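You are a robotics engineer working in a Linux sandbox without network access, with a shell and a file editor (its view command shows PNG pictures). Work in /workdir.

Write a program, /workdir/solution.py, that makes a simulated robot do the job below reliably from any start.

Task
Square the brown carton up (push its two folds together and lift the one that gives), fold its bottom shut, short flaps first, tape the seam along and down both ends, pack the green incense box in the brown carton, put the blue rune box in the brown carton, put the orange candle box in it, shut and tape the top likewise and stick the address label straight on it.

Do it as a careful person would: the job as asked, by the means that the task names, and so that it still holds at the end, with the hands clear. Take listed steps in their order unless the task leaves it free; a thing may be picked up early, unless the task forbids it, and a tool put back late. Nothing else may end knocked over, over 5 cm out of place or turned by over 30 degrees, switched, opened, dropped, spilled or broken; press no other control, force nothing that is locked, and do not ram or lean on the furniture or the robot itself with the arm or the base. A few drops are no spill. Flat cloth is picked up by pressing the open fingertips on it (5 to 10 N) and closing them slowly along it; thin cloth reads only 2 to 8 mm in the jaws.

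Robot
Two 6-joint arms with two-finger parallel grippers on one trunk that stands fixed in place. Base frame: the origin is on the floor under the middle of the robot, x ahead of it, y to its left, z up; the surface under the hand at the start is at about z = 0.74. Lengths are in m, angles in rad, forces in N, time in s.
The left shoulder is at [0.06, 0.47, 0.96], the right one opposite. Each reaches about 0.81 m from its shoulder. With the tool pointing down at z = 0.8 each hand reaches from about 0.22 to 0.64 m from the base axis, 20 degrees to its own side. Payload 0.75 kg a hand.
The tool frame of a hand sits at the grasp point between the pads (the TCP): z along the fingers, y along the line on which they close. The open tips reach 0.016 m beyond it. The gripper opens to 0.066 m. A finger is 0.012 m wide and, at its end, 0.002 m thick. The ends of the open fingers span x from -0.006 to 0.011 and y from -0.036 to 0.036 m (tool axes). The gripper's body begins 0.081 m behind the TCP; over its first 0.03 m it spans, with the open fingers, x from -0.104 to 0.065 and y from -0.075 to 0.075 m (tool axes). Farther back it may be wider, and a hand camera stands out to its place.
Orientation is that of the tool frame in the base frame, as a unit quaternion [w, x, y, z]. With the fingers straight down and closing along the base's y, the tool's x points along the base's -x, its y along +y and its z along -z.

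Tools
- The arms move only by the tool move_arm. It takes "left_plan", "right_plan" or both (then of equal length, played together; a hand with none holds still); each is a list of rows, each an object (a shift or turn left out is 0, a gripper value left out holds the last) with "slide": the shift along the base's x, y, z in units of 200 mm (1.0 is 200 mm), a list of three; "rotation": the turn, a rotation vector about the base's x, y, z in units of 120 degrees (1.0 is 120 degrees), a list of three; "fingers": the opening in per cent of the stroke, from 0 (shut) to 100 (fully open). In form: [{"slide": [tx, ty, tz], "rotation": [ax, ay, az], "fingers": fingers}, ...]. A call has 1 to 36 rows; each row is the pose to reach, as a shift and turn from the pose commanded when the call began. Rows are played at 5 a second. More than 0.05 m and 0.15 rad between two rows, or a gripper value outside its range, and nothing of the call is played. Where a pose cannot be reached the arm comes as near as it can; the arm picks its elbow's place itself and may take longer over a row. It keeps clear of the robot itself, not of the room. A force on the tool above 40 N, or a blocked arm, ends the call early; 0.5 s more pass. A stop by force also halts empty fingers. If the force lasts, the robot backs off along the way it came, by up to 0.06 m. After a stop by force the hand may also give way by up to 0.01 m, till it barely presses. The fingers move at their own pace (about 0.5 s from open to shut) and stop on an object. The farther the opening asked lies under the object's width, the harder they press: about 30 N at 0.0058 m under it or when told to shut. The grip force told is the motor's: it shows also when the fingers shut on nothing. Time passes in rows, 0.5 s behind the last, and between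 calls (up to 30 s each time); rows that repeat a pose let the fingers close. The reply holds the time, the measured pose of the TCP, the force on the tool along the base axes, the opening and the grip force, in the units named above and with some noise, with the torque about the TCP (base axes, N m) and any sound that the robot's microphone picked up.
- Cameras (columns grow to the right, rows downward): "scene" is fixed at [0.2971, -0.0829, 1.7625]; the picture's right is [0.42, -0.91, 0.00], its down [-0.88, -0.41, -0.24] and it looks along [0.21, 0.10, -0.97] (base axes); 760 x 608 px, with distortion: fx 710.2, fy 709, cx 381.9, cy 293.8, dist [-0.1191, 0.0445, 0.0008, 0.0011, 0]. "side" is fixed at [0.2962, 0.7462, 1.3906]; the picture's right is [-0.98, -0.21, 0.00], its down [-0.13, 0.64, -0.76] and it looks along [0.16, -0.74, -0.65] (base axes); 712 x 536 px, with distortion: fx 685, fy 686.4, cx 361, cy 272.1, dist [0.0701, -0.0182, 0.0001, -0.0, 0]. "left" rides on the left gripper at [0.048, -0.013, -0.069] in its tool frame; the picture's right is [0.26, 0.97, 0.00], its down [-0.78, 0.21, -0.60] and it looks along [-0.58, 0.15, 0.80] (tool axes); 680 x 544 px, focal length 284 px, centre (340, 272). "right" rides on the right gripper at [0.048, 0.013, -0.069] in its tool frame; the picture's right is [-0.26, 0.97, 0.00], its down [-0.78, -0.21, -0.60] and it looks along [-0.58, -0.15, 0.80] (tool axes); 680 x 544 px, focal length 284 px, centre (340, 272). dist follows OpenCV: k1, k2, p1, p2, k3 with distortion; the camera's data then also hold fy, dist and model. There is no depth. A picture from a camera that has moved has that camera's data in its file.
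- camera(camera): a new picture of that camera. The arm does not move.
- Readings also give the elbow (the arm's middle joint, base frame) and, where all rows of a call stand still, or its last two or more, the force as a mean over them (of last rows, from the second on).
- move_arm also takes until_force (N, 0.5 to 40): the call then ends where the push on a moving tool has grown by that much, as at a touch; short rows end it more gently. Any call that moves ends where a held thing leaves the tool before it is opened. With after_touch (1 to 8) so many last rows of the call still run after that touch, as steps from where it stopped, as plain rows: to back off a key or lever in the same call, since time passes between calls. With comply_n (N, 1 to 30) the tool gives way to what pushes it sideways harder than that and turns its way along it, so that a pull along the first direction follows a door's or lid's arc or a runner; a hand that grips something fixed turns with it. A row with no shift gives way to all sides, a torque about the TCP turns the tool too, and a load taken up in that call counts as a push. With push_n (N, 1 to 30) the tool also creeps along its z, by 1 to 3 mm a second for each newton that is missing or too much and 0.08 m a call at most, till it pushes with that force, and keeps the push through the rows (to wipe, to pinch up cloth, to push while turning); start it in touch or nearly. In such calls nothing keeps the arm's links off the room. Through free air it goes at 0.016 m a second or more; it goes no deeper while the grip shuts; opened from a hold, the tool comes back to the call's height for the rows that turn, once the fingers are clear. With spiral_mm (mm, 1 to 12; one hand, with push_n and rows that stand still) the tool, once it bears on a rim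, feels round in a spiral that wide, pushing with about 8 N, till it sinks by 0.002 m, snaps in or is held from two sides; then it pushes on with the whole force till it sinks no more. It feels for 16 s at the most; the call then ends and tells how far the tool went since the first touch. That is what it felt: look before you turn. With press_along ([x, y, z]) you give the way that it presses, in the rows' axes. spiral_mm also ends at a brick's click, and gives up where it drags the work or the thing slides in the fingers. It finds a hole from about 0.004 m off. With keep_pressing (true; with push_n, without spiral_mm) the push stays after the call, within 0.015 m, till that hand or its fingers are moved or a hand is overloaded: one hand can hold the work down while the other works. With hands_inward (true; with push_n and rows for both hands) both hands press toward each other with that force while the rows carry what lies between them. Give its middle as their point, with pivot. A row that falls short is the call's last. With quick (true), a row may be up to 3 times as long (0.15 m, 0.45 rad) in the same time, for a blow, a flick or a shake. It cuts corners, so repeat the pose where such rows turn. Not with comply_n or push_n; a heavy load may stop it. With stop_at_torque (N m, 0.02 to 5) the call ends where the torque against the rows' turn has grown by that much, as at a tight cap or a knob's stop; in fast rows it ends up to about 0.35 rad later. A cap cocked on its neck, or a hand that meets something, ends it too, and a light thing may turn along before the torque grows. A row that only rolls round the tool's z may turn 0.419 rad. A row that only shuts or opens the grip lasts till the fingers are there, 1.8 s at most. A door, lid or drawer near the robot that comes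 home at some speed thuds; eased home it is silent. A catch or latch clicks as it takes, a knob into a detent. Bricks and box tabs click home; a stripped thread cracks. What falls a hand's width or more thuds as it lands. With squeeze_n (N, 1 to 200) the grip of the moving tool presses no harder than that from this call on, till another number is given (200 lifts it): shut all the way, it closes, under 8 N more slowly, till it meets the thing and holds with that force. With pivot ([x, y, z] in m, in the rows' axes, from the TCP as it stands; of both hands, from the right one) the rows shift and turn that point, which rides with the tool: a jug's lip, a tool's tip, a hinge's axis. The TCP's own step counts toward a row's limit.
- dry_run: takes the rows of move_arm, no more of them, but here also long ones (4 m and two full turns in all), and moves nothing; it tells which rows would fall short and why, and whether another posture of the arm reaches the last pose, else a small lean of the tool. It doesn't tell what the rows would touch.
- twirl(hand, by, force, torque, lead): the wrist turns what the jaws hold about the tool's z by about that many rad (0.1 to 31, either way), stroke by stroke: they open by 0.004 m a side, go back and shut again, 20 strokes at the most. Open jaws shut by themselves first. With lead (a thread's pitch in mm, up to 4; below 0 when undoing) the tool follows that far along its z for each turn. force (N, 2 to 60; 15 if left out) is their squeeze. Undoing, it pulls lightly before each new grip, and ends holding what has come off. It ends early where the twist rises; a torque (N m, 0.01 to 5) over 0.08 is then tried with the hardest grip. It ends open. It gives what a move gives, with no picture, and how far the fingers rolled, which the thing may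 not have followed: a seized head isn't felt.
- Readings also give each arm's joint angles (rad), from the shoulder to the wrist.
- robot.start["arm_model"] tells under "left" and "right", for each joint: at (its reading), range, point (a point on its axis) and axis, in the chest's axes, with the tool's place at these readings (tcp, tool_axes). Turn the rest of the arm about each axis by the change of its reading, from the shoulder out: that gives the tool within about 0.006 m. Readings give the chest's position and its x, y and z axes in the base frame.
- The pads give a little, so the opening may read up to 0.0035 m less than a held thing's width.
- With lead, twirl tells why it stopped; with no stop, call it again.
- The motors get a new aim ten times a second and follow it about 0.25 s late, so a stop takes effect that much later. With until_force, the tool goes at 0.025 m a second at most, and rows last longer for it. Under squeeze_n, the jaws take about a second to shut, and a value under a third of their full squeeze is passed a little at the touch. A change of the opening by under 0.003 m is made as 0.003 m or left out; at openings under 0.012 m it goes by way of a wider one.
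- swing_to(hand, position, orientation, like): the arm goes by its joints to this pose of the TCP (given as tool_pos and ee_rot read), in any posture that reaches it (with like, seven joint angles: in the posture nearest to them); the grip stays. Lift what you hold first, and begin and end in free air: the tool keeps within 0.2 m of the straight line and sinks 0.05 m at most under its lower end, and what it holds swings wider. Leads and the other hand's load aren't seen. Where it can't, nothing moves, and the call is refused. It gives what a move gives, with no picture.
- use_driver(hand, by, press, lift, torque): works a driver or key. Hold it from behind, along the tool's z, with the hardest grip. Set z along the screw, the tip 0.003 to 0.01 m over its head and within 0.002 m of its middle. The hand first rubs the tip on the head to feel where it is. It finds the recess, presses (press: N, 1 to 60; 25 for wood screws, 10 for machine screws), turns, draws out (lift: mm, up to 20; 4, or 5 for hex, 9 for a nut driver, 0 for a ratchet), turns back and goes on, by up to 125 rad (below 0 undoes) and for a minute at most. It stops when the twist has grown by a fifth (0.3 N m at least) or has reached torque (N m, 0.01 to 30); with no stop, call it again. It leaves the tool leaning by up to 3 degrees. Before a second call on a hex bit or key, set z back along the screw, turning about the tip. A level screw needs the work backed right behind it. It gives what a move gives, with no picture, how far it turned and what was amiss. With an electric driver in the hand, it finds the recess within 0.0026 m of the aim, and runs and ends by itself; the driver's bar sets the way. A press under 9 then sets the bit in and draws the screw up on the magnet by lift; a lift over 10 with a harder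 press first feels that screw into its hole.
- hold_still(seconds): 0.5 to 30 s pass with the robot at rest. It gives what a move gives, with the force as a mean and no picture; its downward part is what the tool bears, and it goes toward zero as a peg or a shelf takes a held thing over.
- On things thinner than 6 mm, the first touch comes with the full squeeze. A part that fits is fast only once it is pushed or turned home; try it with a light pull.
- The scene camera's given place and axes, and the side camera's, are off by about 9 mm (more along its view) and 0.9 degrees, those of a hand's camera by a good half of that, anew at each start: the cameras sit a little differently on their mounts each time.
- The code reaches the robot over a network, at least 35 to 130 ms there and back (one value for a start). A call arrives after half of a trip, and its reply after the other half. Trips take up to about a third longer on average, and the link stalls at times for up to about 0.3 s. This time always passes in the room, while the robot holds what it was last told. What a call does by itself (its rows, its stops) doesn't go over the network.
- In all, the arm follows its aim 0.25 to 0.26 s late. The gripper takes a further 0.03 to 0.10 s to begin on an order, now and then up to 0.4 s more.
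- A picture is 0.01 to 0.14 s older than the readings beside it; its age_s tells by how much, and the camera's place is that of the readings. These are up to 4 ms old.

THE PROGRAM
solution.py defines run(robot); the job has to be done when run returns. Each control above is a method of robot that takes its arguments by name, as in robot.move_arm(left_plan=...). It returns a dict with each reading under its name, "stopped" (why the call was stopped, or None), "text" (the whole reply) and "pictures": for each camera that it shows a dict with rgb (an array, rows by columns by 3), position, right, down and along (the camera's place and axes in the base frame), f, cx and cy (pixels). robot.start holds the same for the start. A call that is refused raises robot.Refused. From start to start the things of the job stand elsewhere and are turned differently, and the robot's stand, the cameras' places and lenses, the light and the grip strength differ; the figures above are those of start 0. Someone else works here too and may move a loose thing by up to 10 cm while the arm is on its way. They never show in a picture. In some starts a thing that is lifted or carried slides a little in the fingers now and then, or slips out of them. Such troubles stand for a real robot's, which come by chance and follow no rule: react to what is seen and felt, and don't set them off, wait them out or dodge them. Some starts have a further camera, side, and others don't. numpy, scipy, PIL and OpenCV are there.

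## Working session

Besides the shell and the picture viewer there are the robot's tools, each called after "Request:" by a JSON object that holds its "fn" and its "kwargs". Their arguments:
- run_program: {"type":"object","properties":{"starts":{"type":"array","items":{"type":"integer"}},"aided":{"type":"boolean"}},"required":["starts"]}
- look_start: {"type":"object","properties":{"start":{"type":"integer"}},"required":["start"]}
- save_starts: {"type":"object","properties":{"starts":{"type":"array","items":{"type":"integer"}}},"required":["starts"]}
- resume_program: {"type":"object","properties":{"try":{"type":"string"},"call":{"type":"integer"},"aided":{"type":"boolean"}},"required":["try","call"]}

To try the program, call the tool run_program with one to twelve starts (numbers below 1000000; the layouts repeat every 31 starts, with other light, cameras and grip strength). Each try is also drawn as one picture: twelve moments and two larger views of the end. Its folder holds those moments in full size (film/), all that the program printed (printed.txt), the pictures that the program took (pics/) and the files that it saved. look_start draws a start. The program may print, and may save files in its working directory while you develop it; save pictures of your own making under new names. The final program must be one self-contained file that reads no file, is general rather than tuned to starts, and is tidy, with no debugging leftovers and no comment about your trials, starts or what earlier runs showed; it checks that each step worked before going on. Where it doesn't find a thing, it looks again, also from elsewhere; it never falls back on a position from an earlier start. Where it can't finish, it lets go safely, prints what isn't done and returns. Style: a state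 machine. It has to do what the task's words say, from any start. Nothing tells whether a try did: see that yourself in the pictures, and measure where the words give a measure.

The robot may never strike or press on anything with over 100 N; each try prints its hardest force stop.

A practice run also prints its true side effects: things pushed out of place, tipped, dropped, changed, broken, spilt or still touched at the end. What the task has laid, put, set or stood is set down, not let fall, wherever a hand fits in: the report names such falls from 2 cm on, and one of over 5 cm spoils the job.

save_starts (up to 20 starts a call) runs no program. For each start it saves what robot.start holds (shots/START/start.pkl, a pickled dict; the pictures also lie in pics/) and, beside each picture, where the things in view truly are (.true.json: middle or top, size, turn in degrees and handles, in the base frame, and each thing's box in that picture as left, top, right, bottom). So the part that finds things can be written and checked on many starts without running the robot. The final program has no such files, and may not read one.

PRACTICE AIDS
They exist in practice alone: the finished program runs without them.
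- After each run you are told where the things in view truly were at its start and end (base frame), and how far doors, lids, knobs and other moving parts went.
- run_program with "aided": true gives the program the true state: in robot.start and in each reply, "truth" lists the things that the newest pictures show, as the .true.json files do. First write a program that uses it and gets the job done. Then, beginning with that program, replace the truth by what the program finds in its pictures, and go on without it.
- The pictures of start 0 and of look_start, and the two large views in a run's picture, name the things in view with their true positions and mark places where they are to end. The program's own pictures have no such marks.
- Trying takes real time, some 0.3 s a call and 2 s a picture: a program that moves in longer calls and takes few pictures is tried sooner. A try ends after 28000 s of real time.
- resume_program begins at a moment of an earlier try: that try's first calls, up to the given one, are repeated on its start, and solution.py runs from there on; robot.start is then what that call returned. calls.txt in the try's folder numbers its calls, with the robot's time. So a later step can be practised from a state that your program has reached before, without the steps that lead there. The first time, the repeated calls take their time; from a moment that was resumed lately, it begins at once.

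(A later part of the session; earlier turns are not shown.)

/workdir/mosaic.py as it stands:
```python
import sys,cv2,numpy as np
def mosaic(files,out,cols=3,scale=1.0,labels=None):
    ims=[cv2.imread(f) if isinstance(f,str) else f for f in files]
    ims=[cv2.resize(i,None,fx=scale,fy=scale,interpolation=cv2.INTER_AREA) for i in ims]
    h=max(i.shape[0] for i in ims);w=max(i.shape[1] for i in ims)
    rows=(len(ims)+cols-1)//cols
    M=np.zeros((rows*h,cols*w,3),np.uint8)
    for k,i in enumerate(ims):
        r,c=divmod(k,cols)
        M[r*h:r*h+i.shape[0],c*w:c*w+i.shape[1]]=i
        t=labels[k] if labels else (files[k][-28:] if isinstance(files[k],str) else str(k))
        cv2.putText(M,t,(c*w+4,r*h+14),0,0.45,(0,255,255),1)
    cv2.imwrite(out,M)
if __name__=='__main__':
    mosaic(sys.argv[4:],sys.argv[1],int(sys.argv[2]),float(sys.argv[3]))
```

View /workdir/v/m3.png

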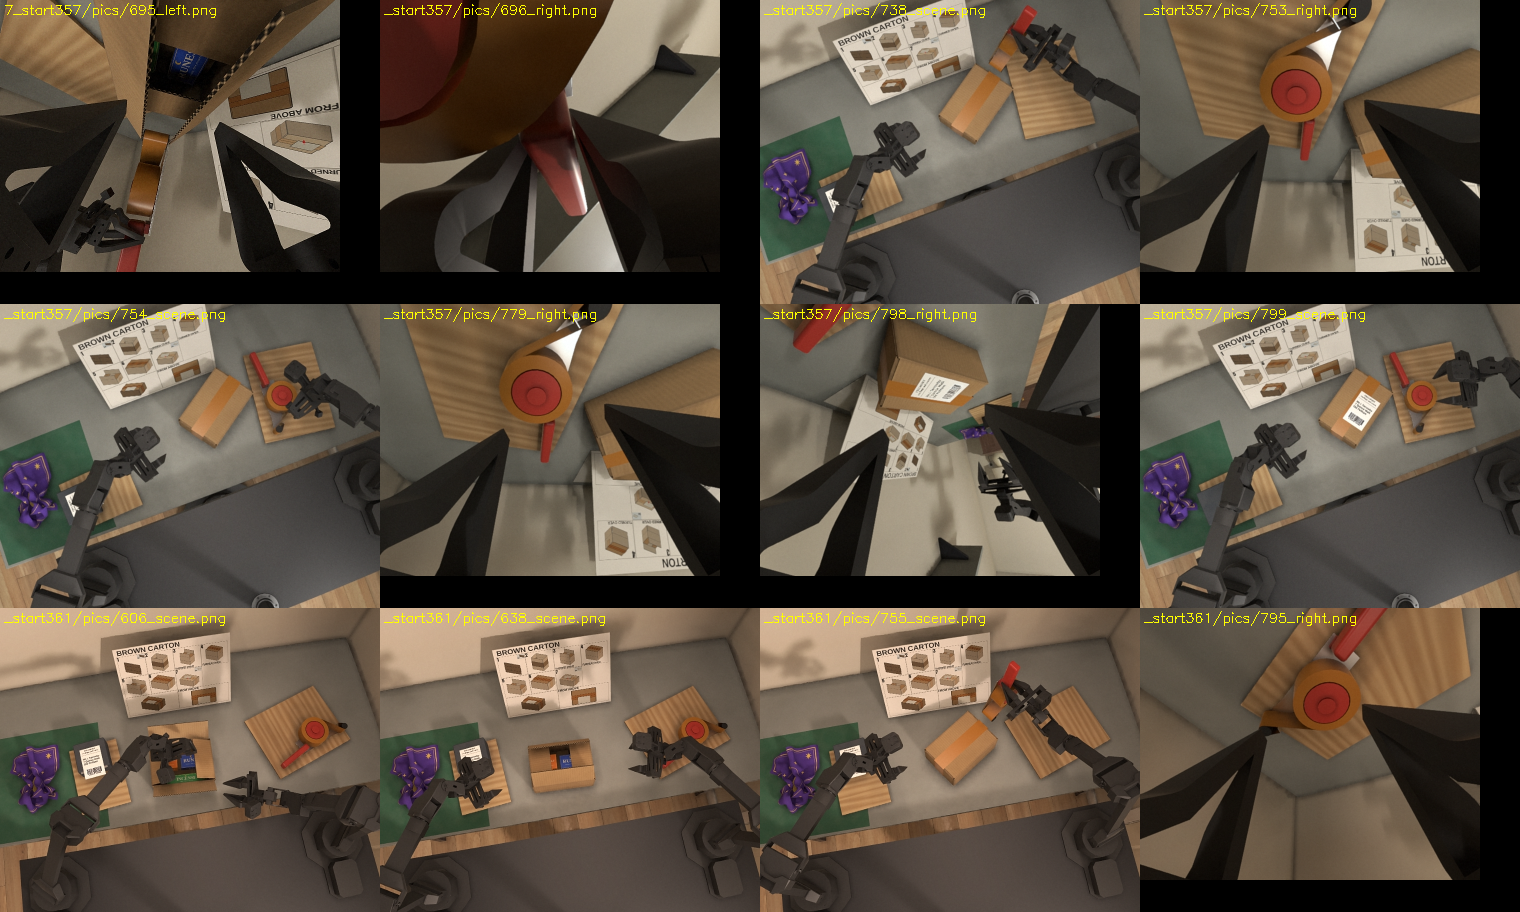

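```bash
cd /workdir && python3 - <<'E'
import glob,cv2,json,numpy as np
from mosaic import mosaic
ims,labels=[],[]
for d in sorted(glob.glob('runs/146_start*'))+sorted(glob.glob('runs/147_start*')):
    f=sorted(glob.glob(d+'/pics/*_right.png'),key=lambda f:int(f.split('/')[-1].split('_')[0]))[-1]
    im=cv2.imread(f)[0:250,170:370]
    im=cv2.resize(im,(320,400),interpolation=cv2.INTER_CUBIC)
    im=(255*np.clip(im/np.percentile(im,90),0,1)**0.6).astype('u1')
    h=cv2.cvtColor(im,cv2.COLOR_BGR2HSV).astype(float); h[...,1]=np.clip(h[...,1]*1.5,0,255); im=cv2.cvtColor(h.astype('u1'),cv2.COLOR_HSV2BGR)
    ims.append(im); labels.append(d.split('start')[1])
mosaic(ims,'v/m3.png',6,0.8,labels)
E
P=runs/147_start363/pics; python3 mosaic.py v/m4.png 3 0.6 $(ls $P/*_scene.png | awk -F/ '{split($4,a,"_"); if (a[1]>540 && a[1]<616) print}' | tail -6)
```

```text
(no output)
```

View /workdir/v/m3.png

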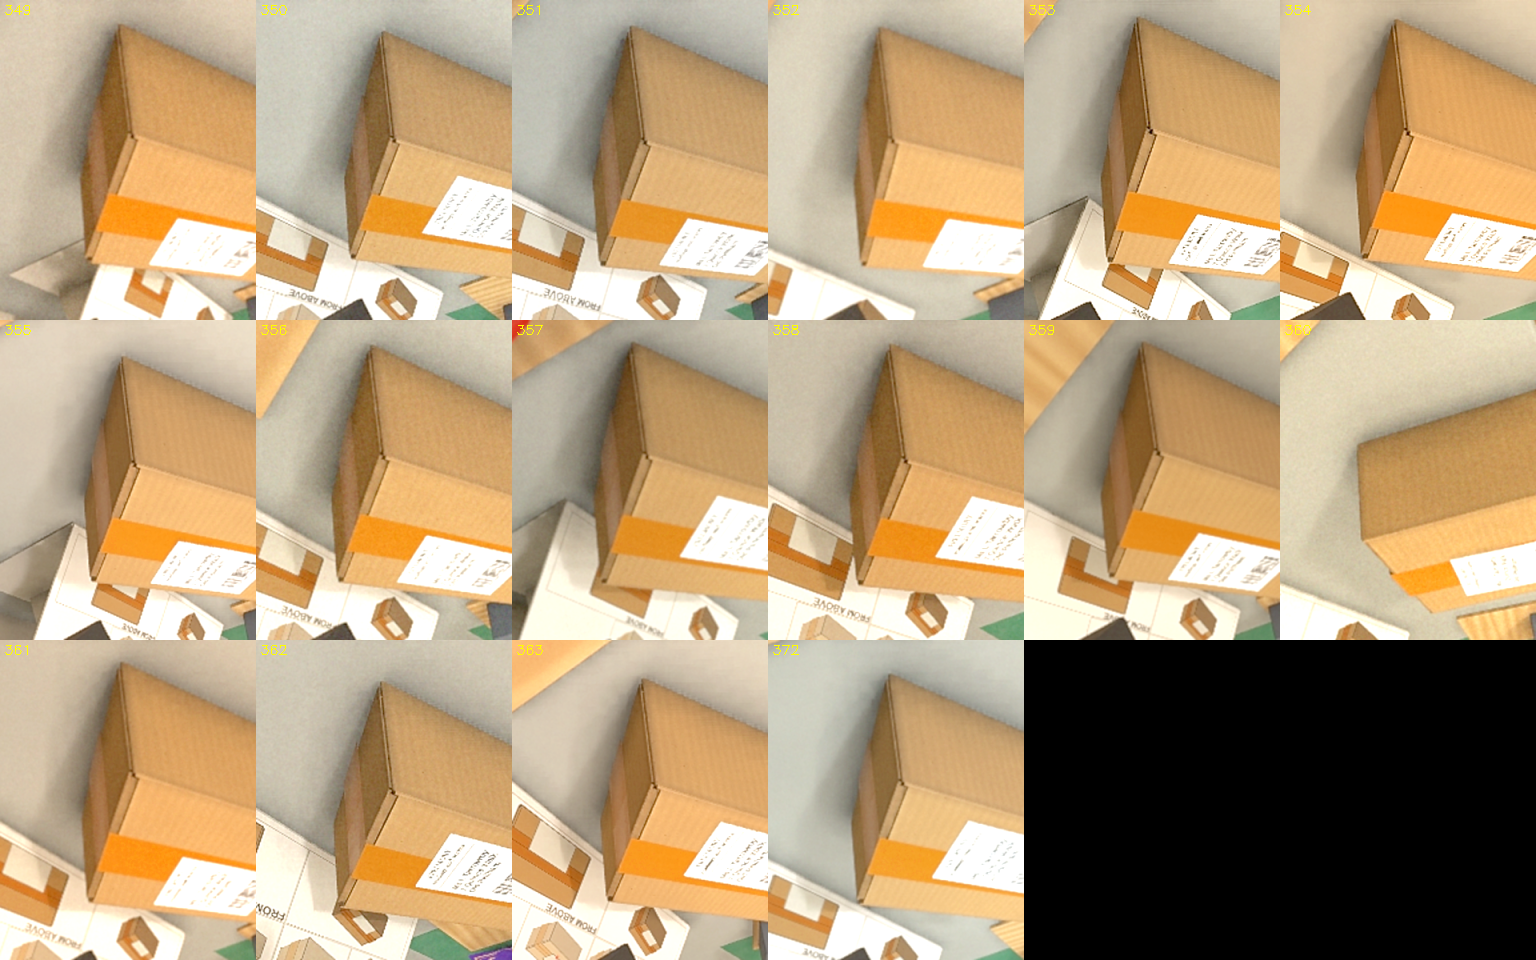

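View /workdir/v/m4.png

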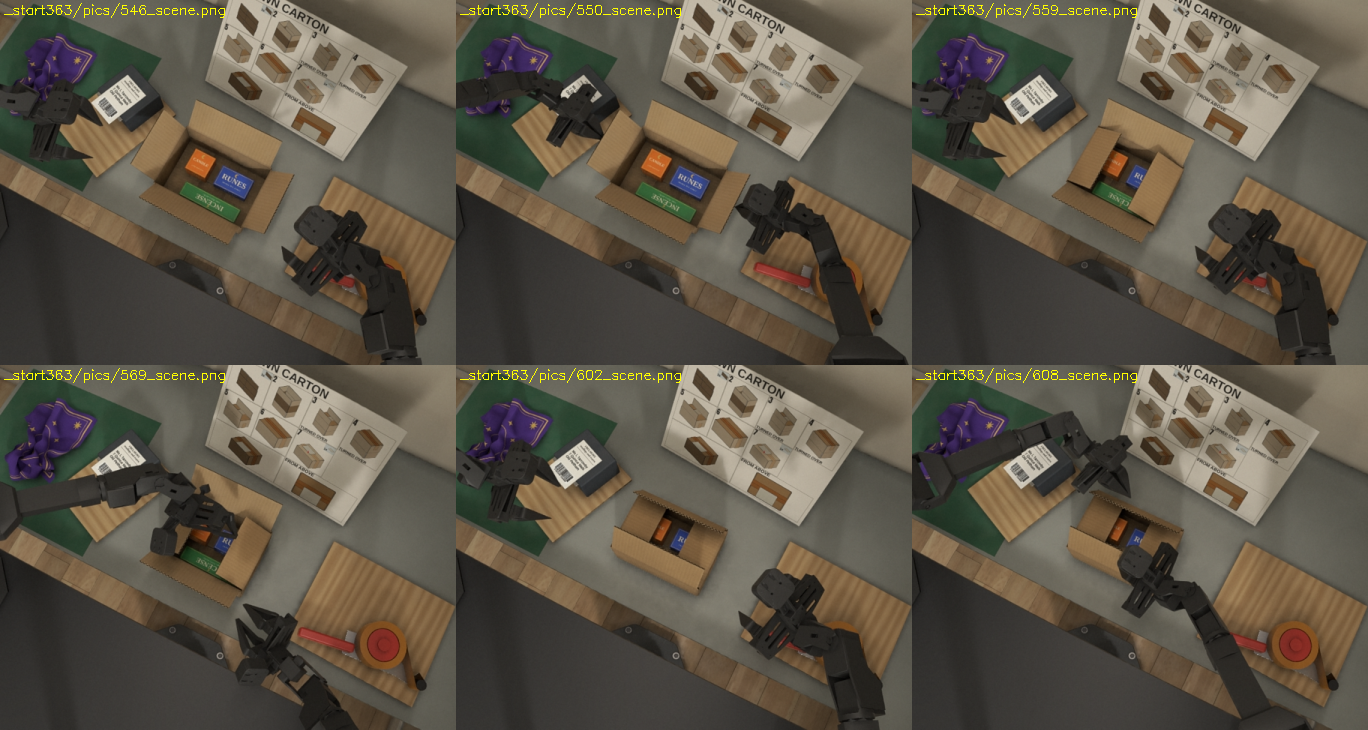

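```bash
cd /workdir && python3 - <<'E'
import glob,cv2,numpy as np
from mosaic import mosaic
fs=sorted(glob.glob('runs/147_start360/pics/*_right.png'),key=lambda f:int(f.split('/')[-1].split('_')[0]))[-6:]
ims=[(255*np.clip(cv2.imread(f)/np.percentile(cv2.imread(f),95),0,1)**0.65).astype('u1') for f in fs]
mosaic(ims,'v/m3.png',3,0.75,[f.split('/')[-1] for f in fs])
E
md5sum solution.py runs/147_start360/solution.py runs/146_start349/solution.py; cat runs/146_start*/printed.txt runs/147_start*/printed.txt | sort | uniq -c; grep -l Trouble runs/146_start*/printed.txt runs/147_start*/printed.txt | wc -l
```

```text
adc185869d31899a31791c31f3cce4ae  solution.py
adc185869d31899a31791c31f3cce4ae  runs/147_start360/solution.py
adc185869d31899a31791c31f3cce4ae  runs/146_start349/solution.py
     16 The job is done.
      1 Trouble as I tried to fold the long flaps: the left hand has missed its flap
      2 Trouble as I tried to pick a box up: the green incense box is not where it was
      1 Trouble as I tried to pick a box up: the orange candle box is not where it was
      3 Trouble as I tried to press the long flaps in: the carton is not as expected
      1 Trouble as I tried to put a box into the carton: stopped in row 11 (right hand): the held thing left the tool; the commanded pose is now the measured one
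      3 Trouble as I tried to square the carton: the carton has stayed flat
      1 Trouble as I tried to tape the seam: right hand out of reach, approached as far as the arm can
9
```

View /workdir/v/m3.png

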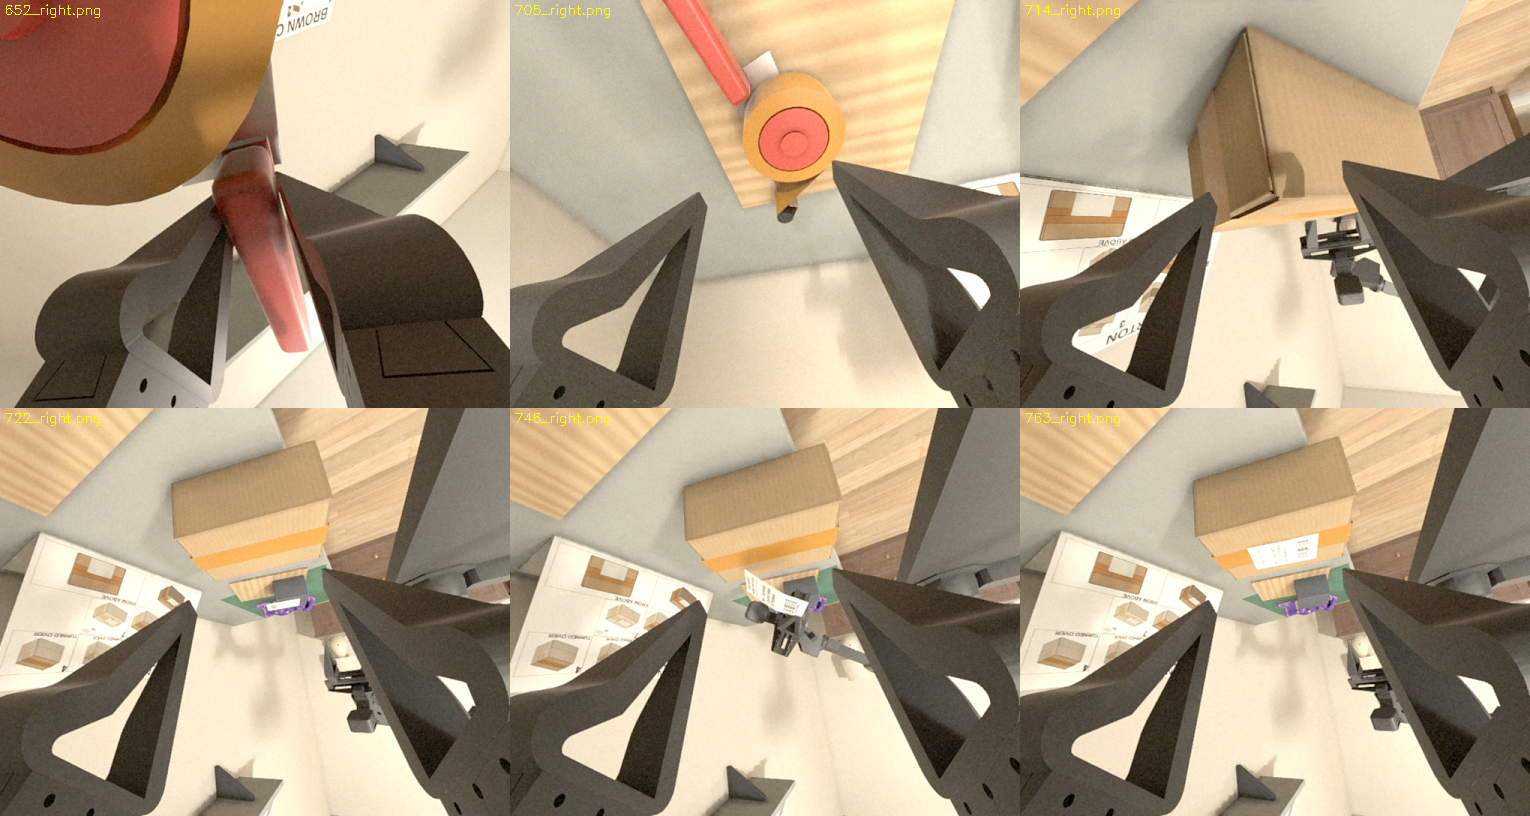

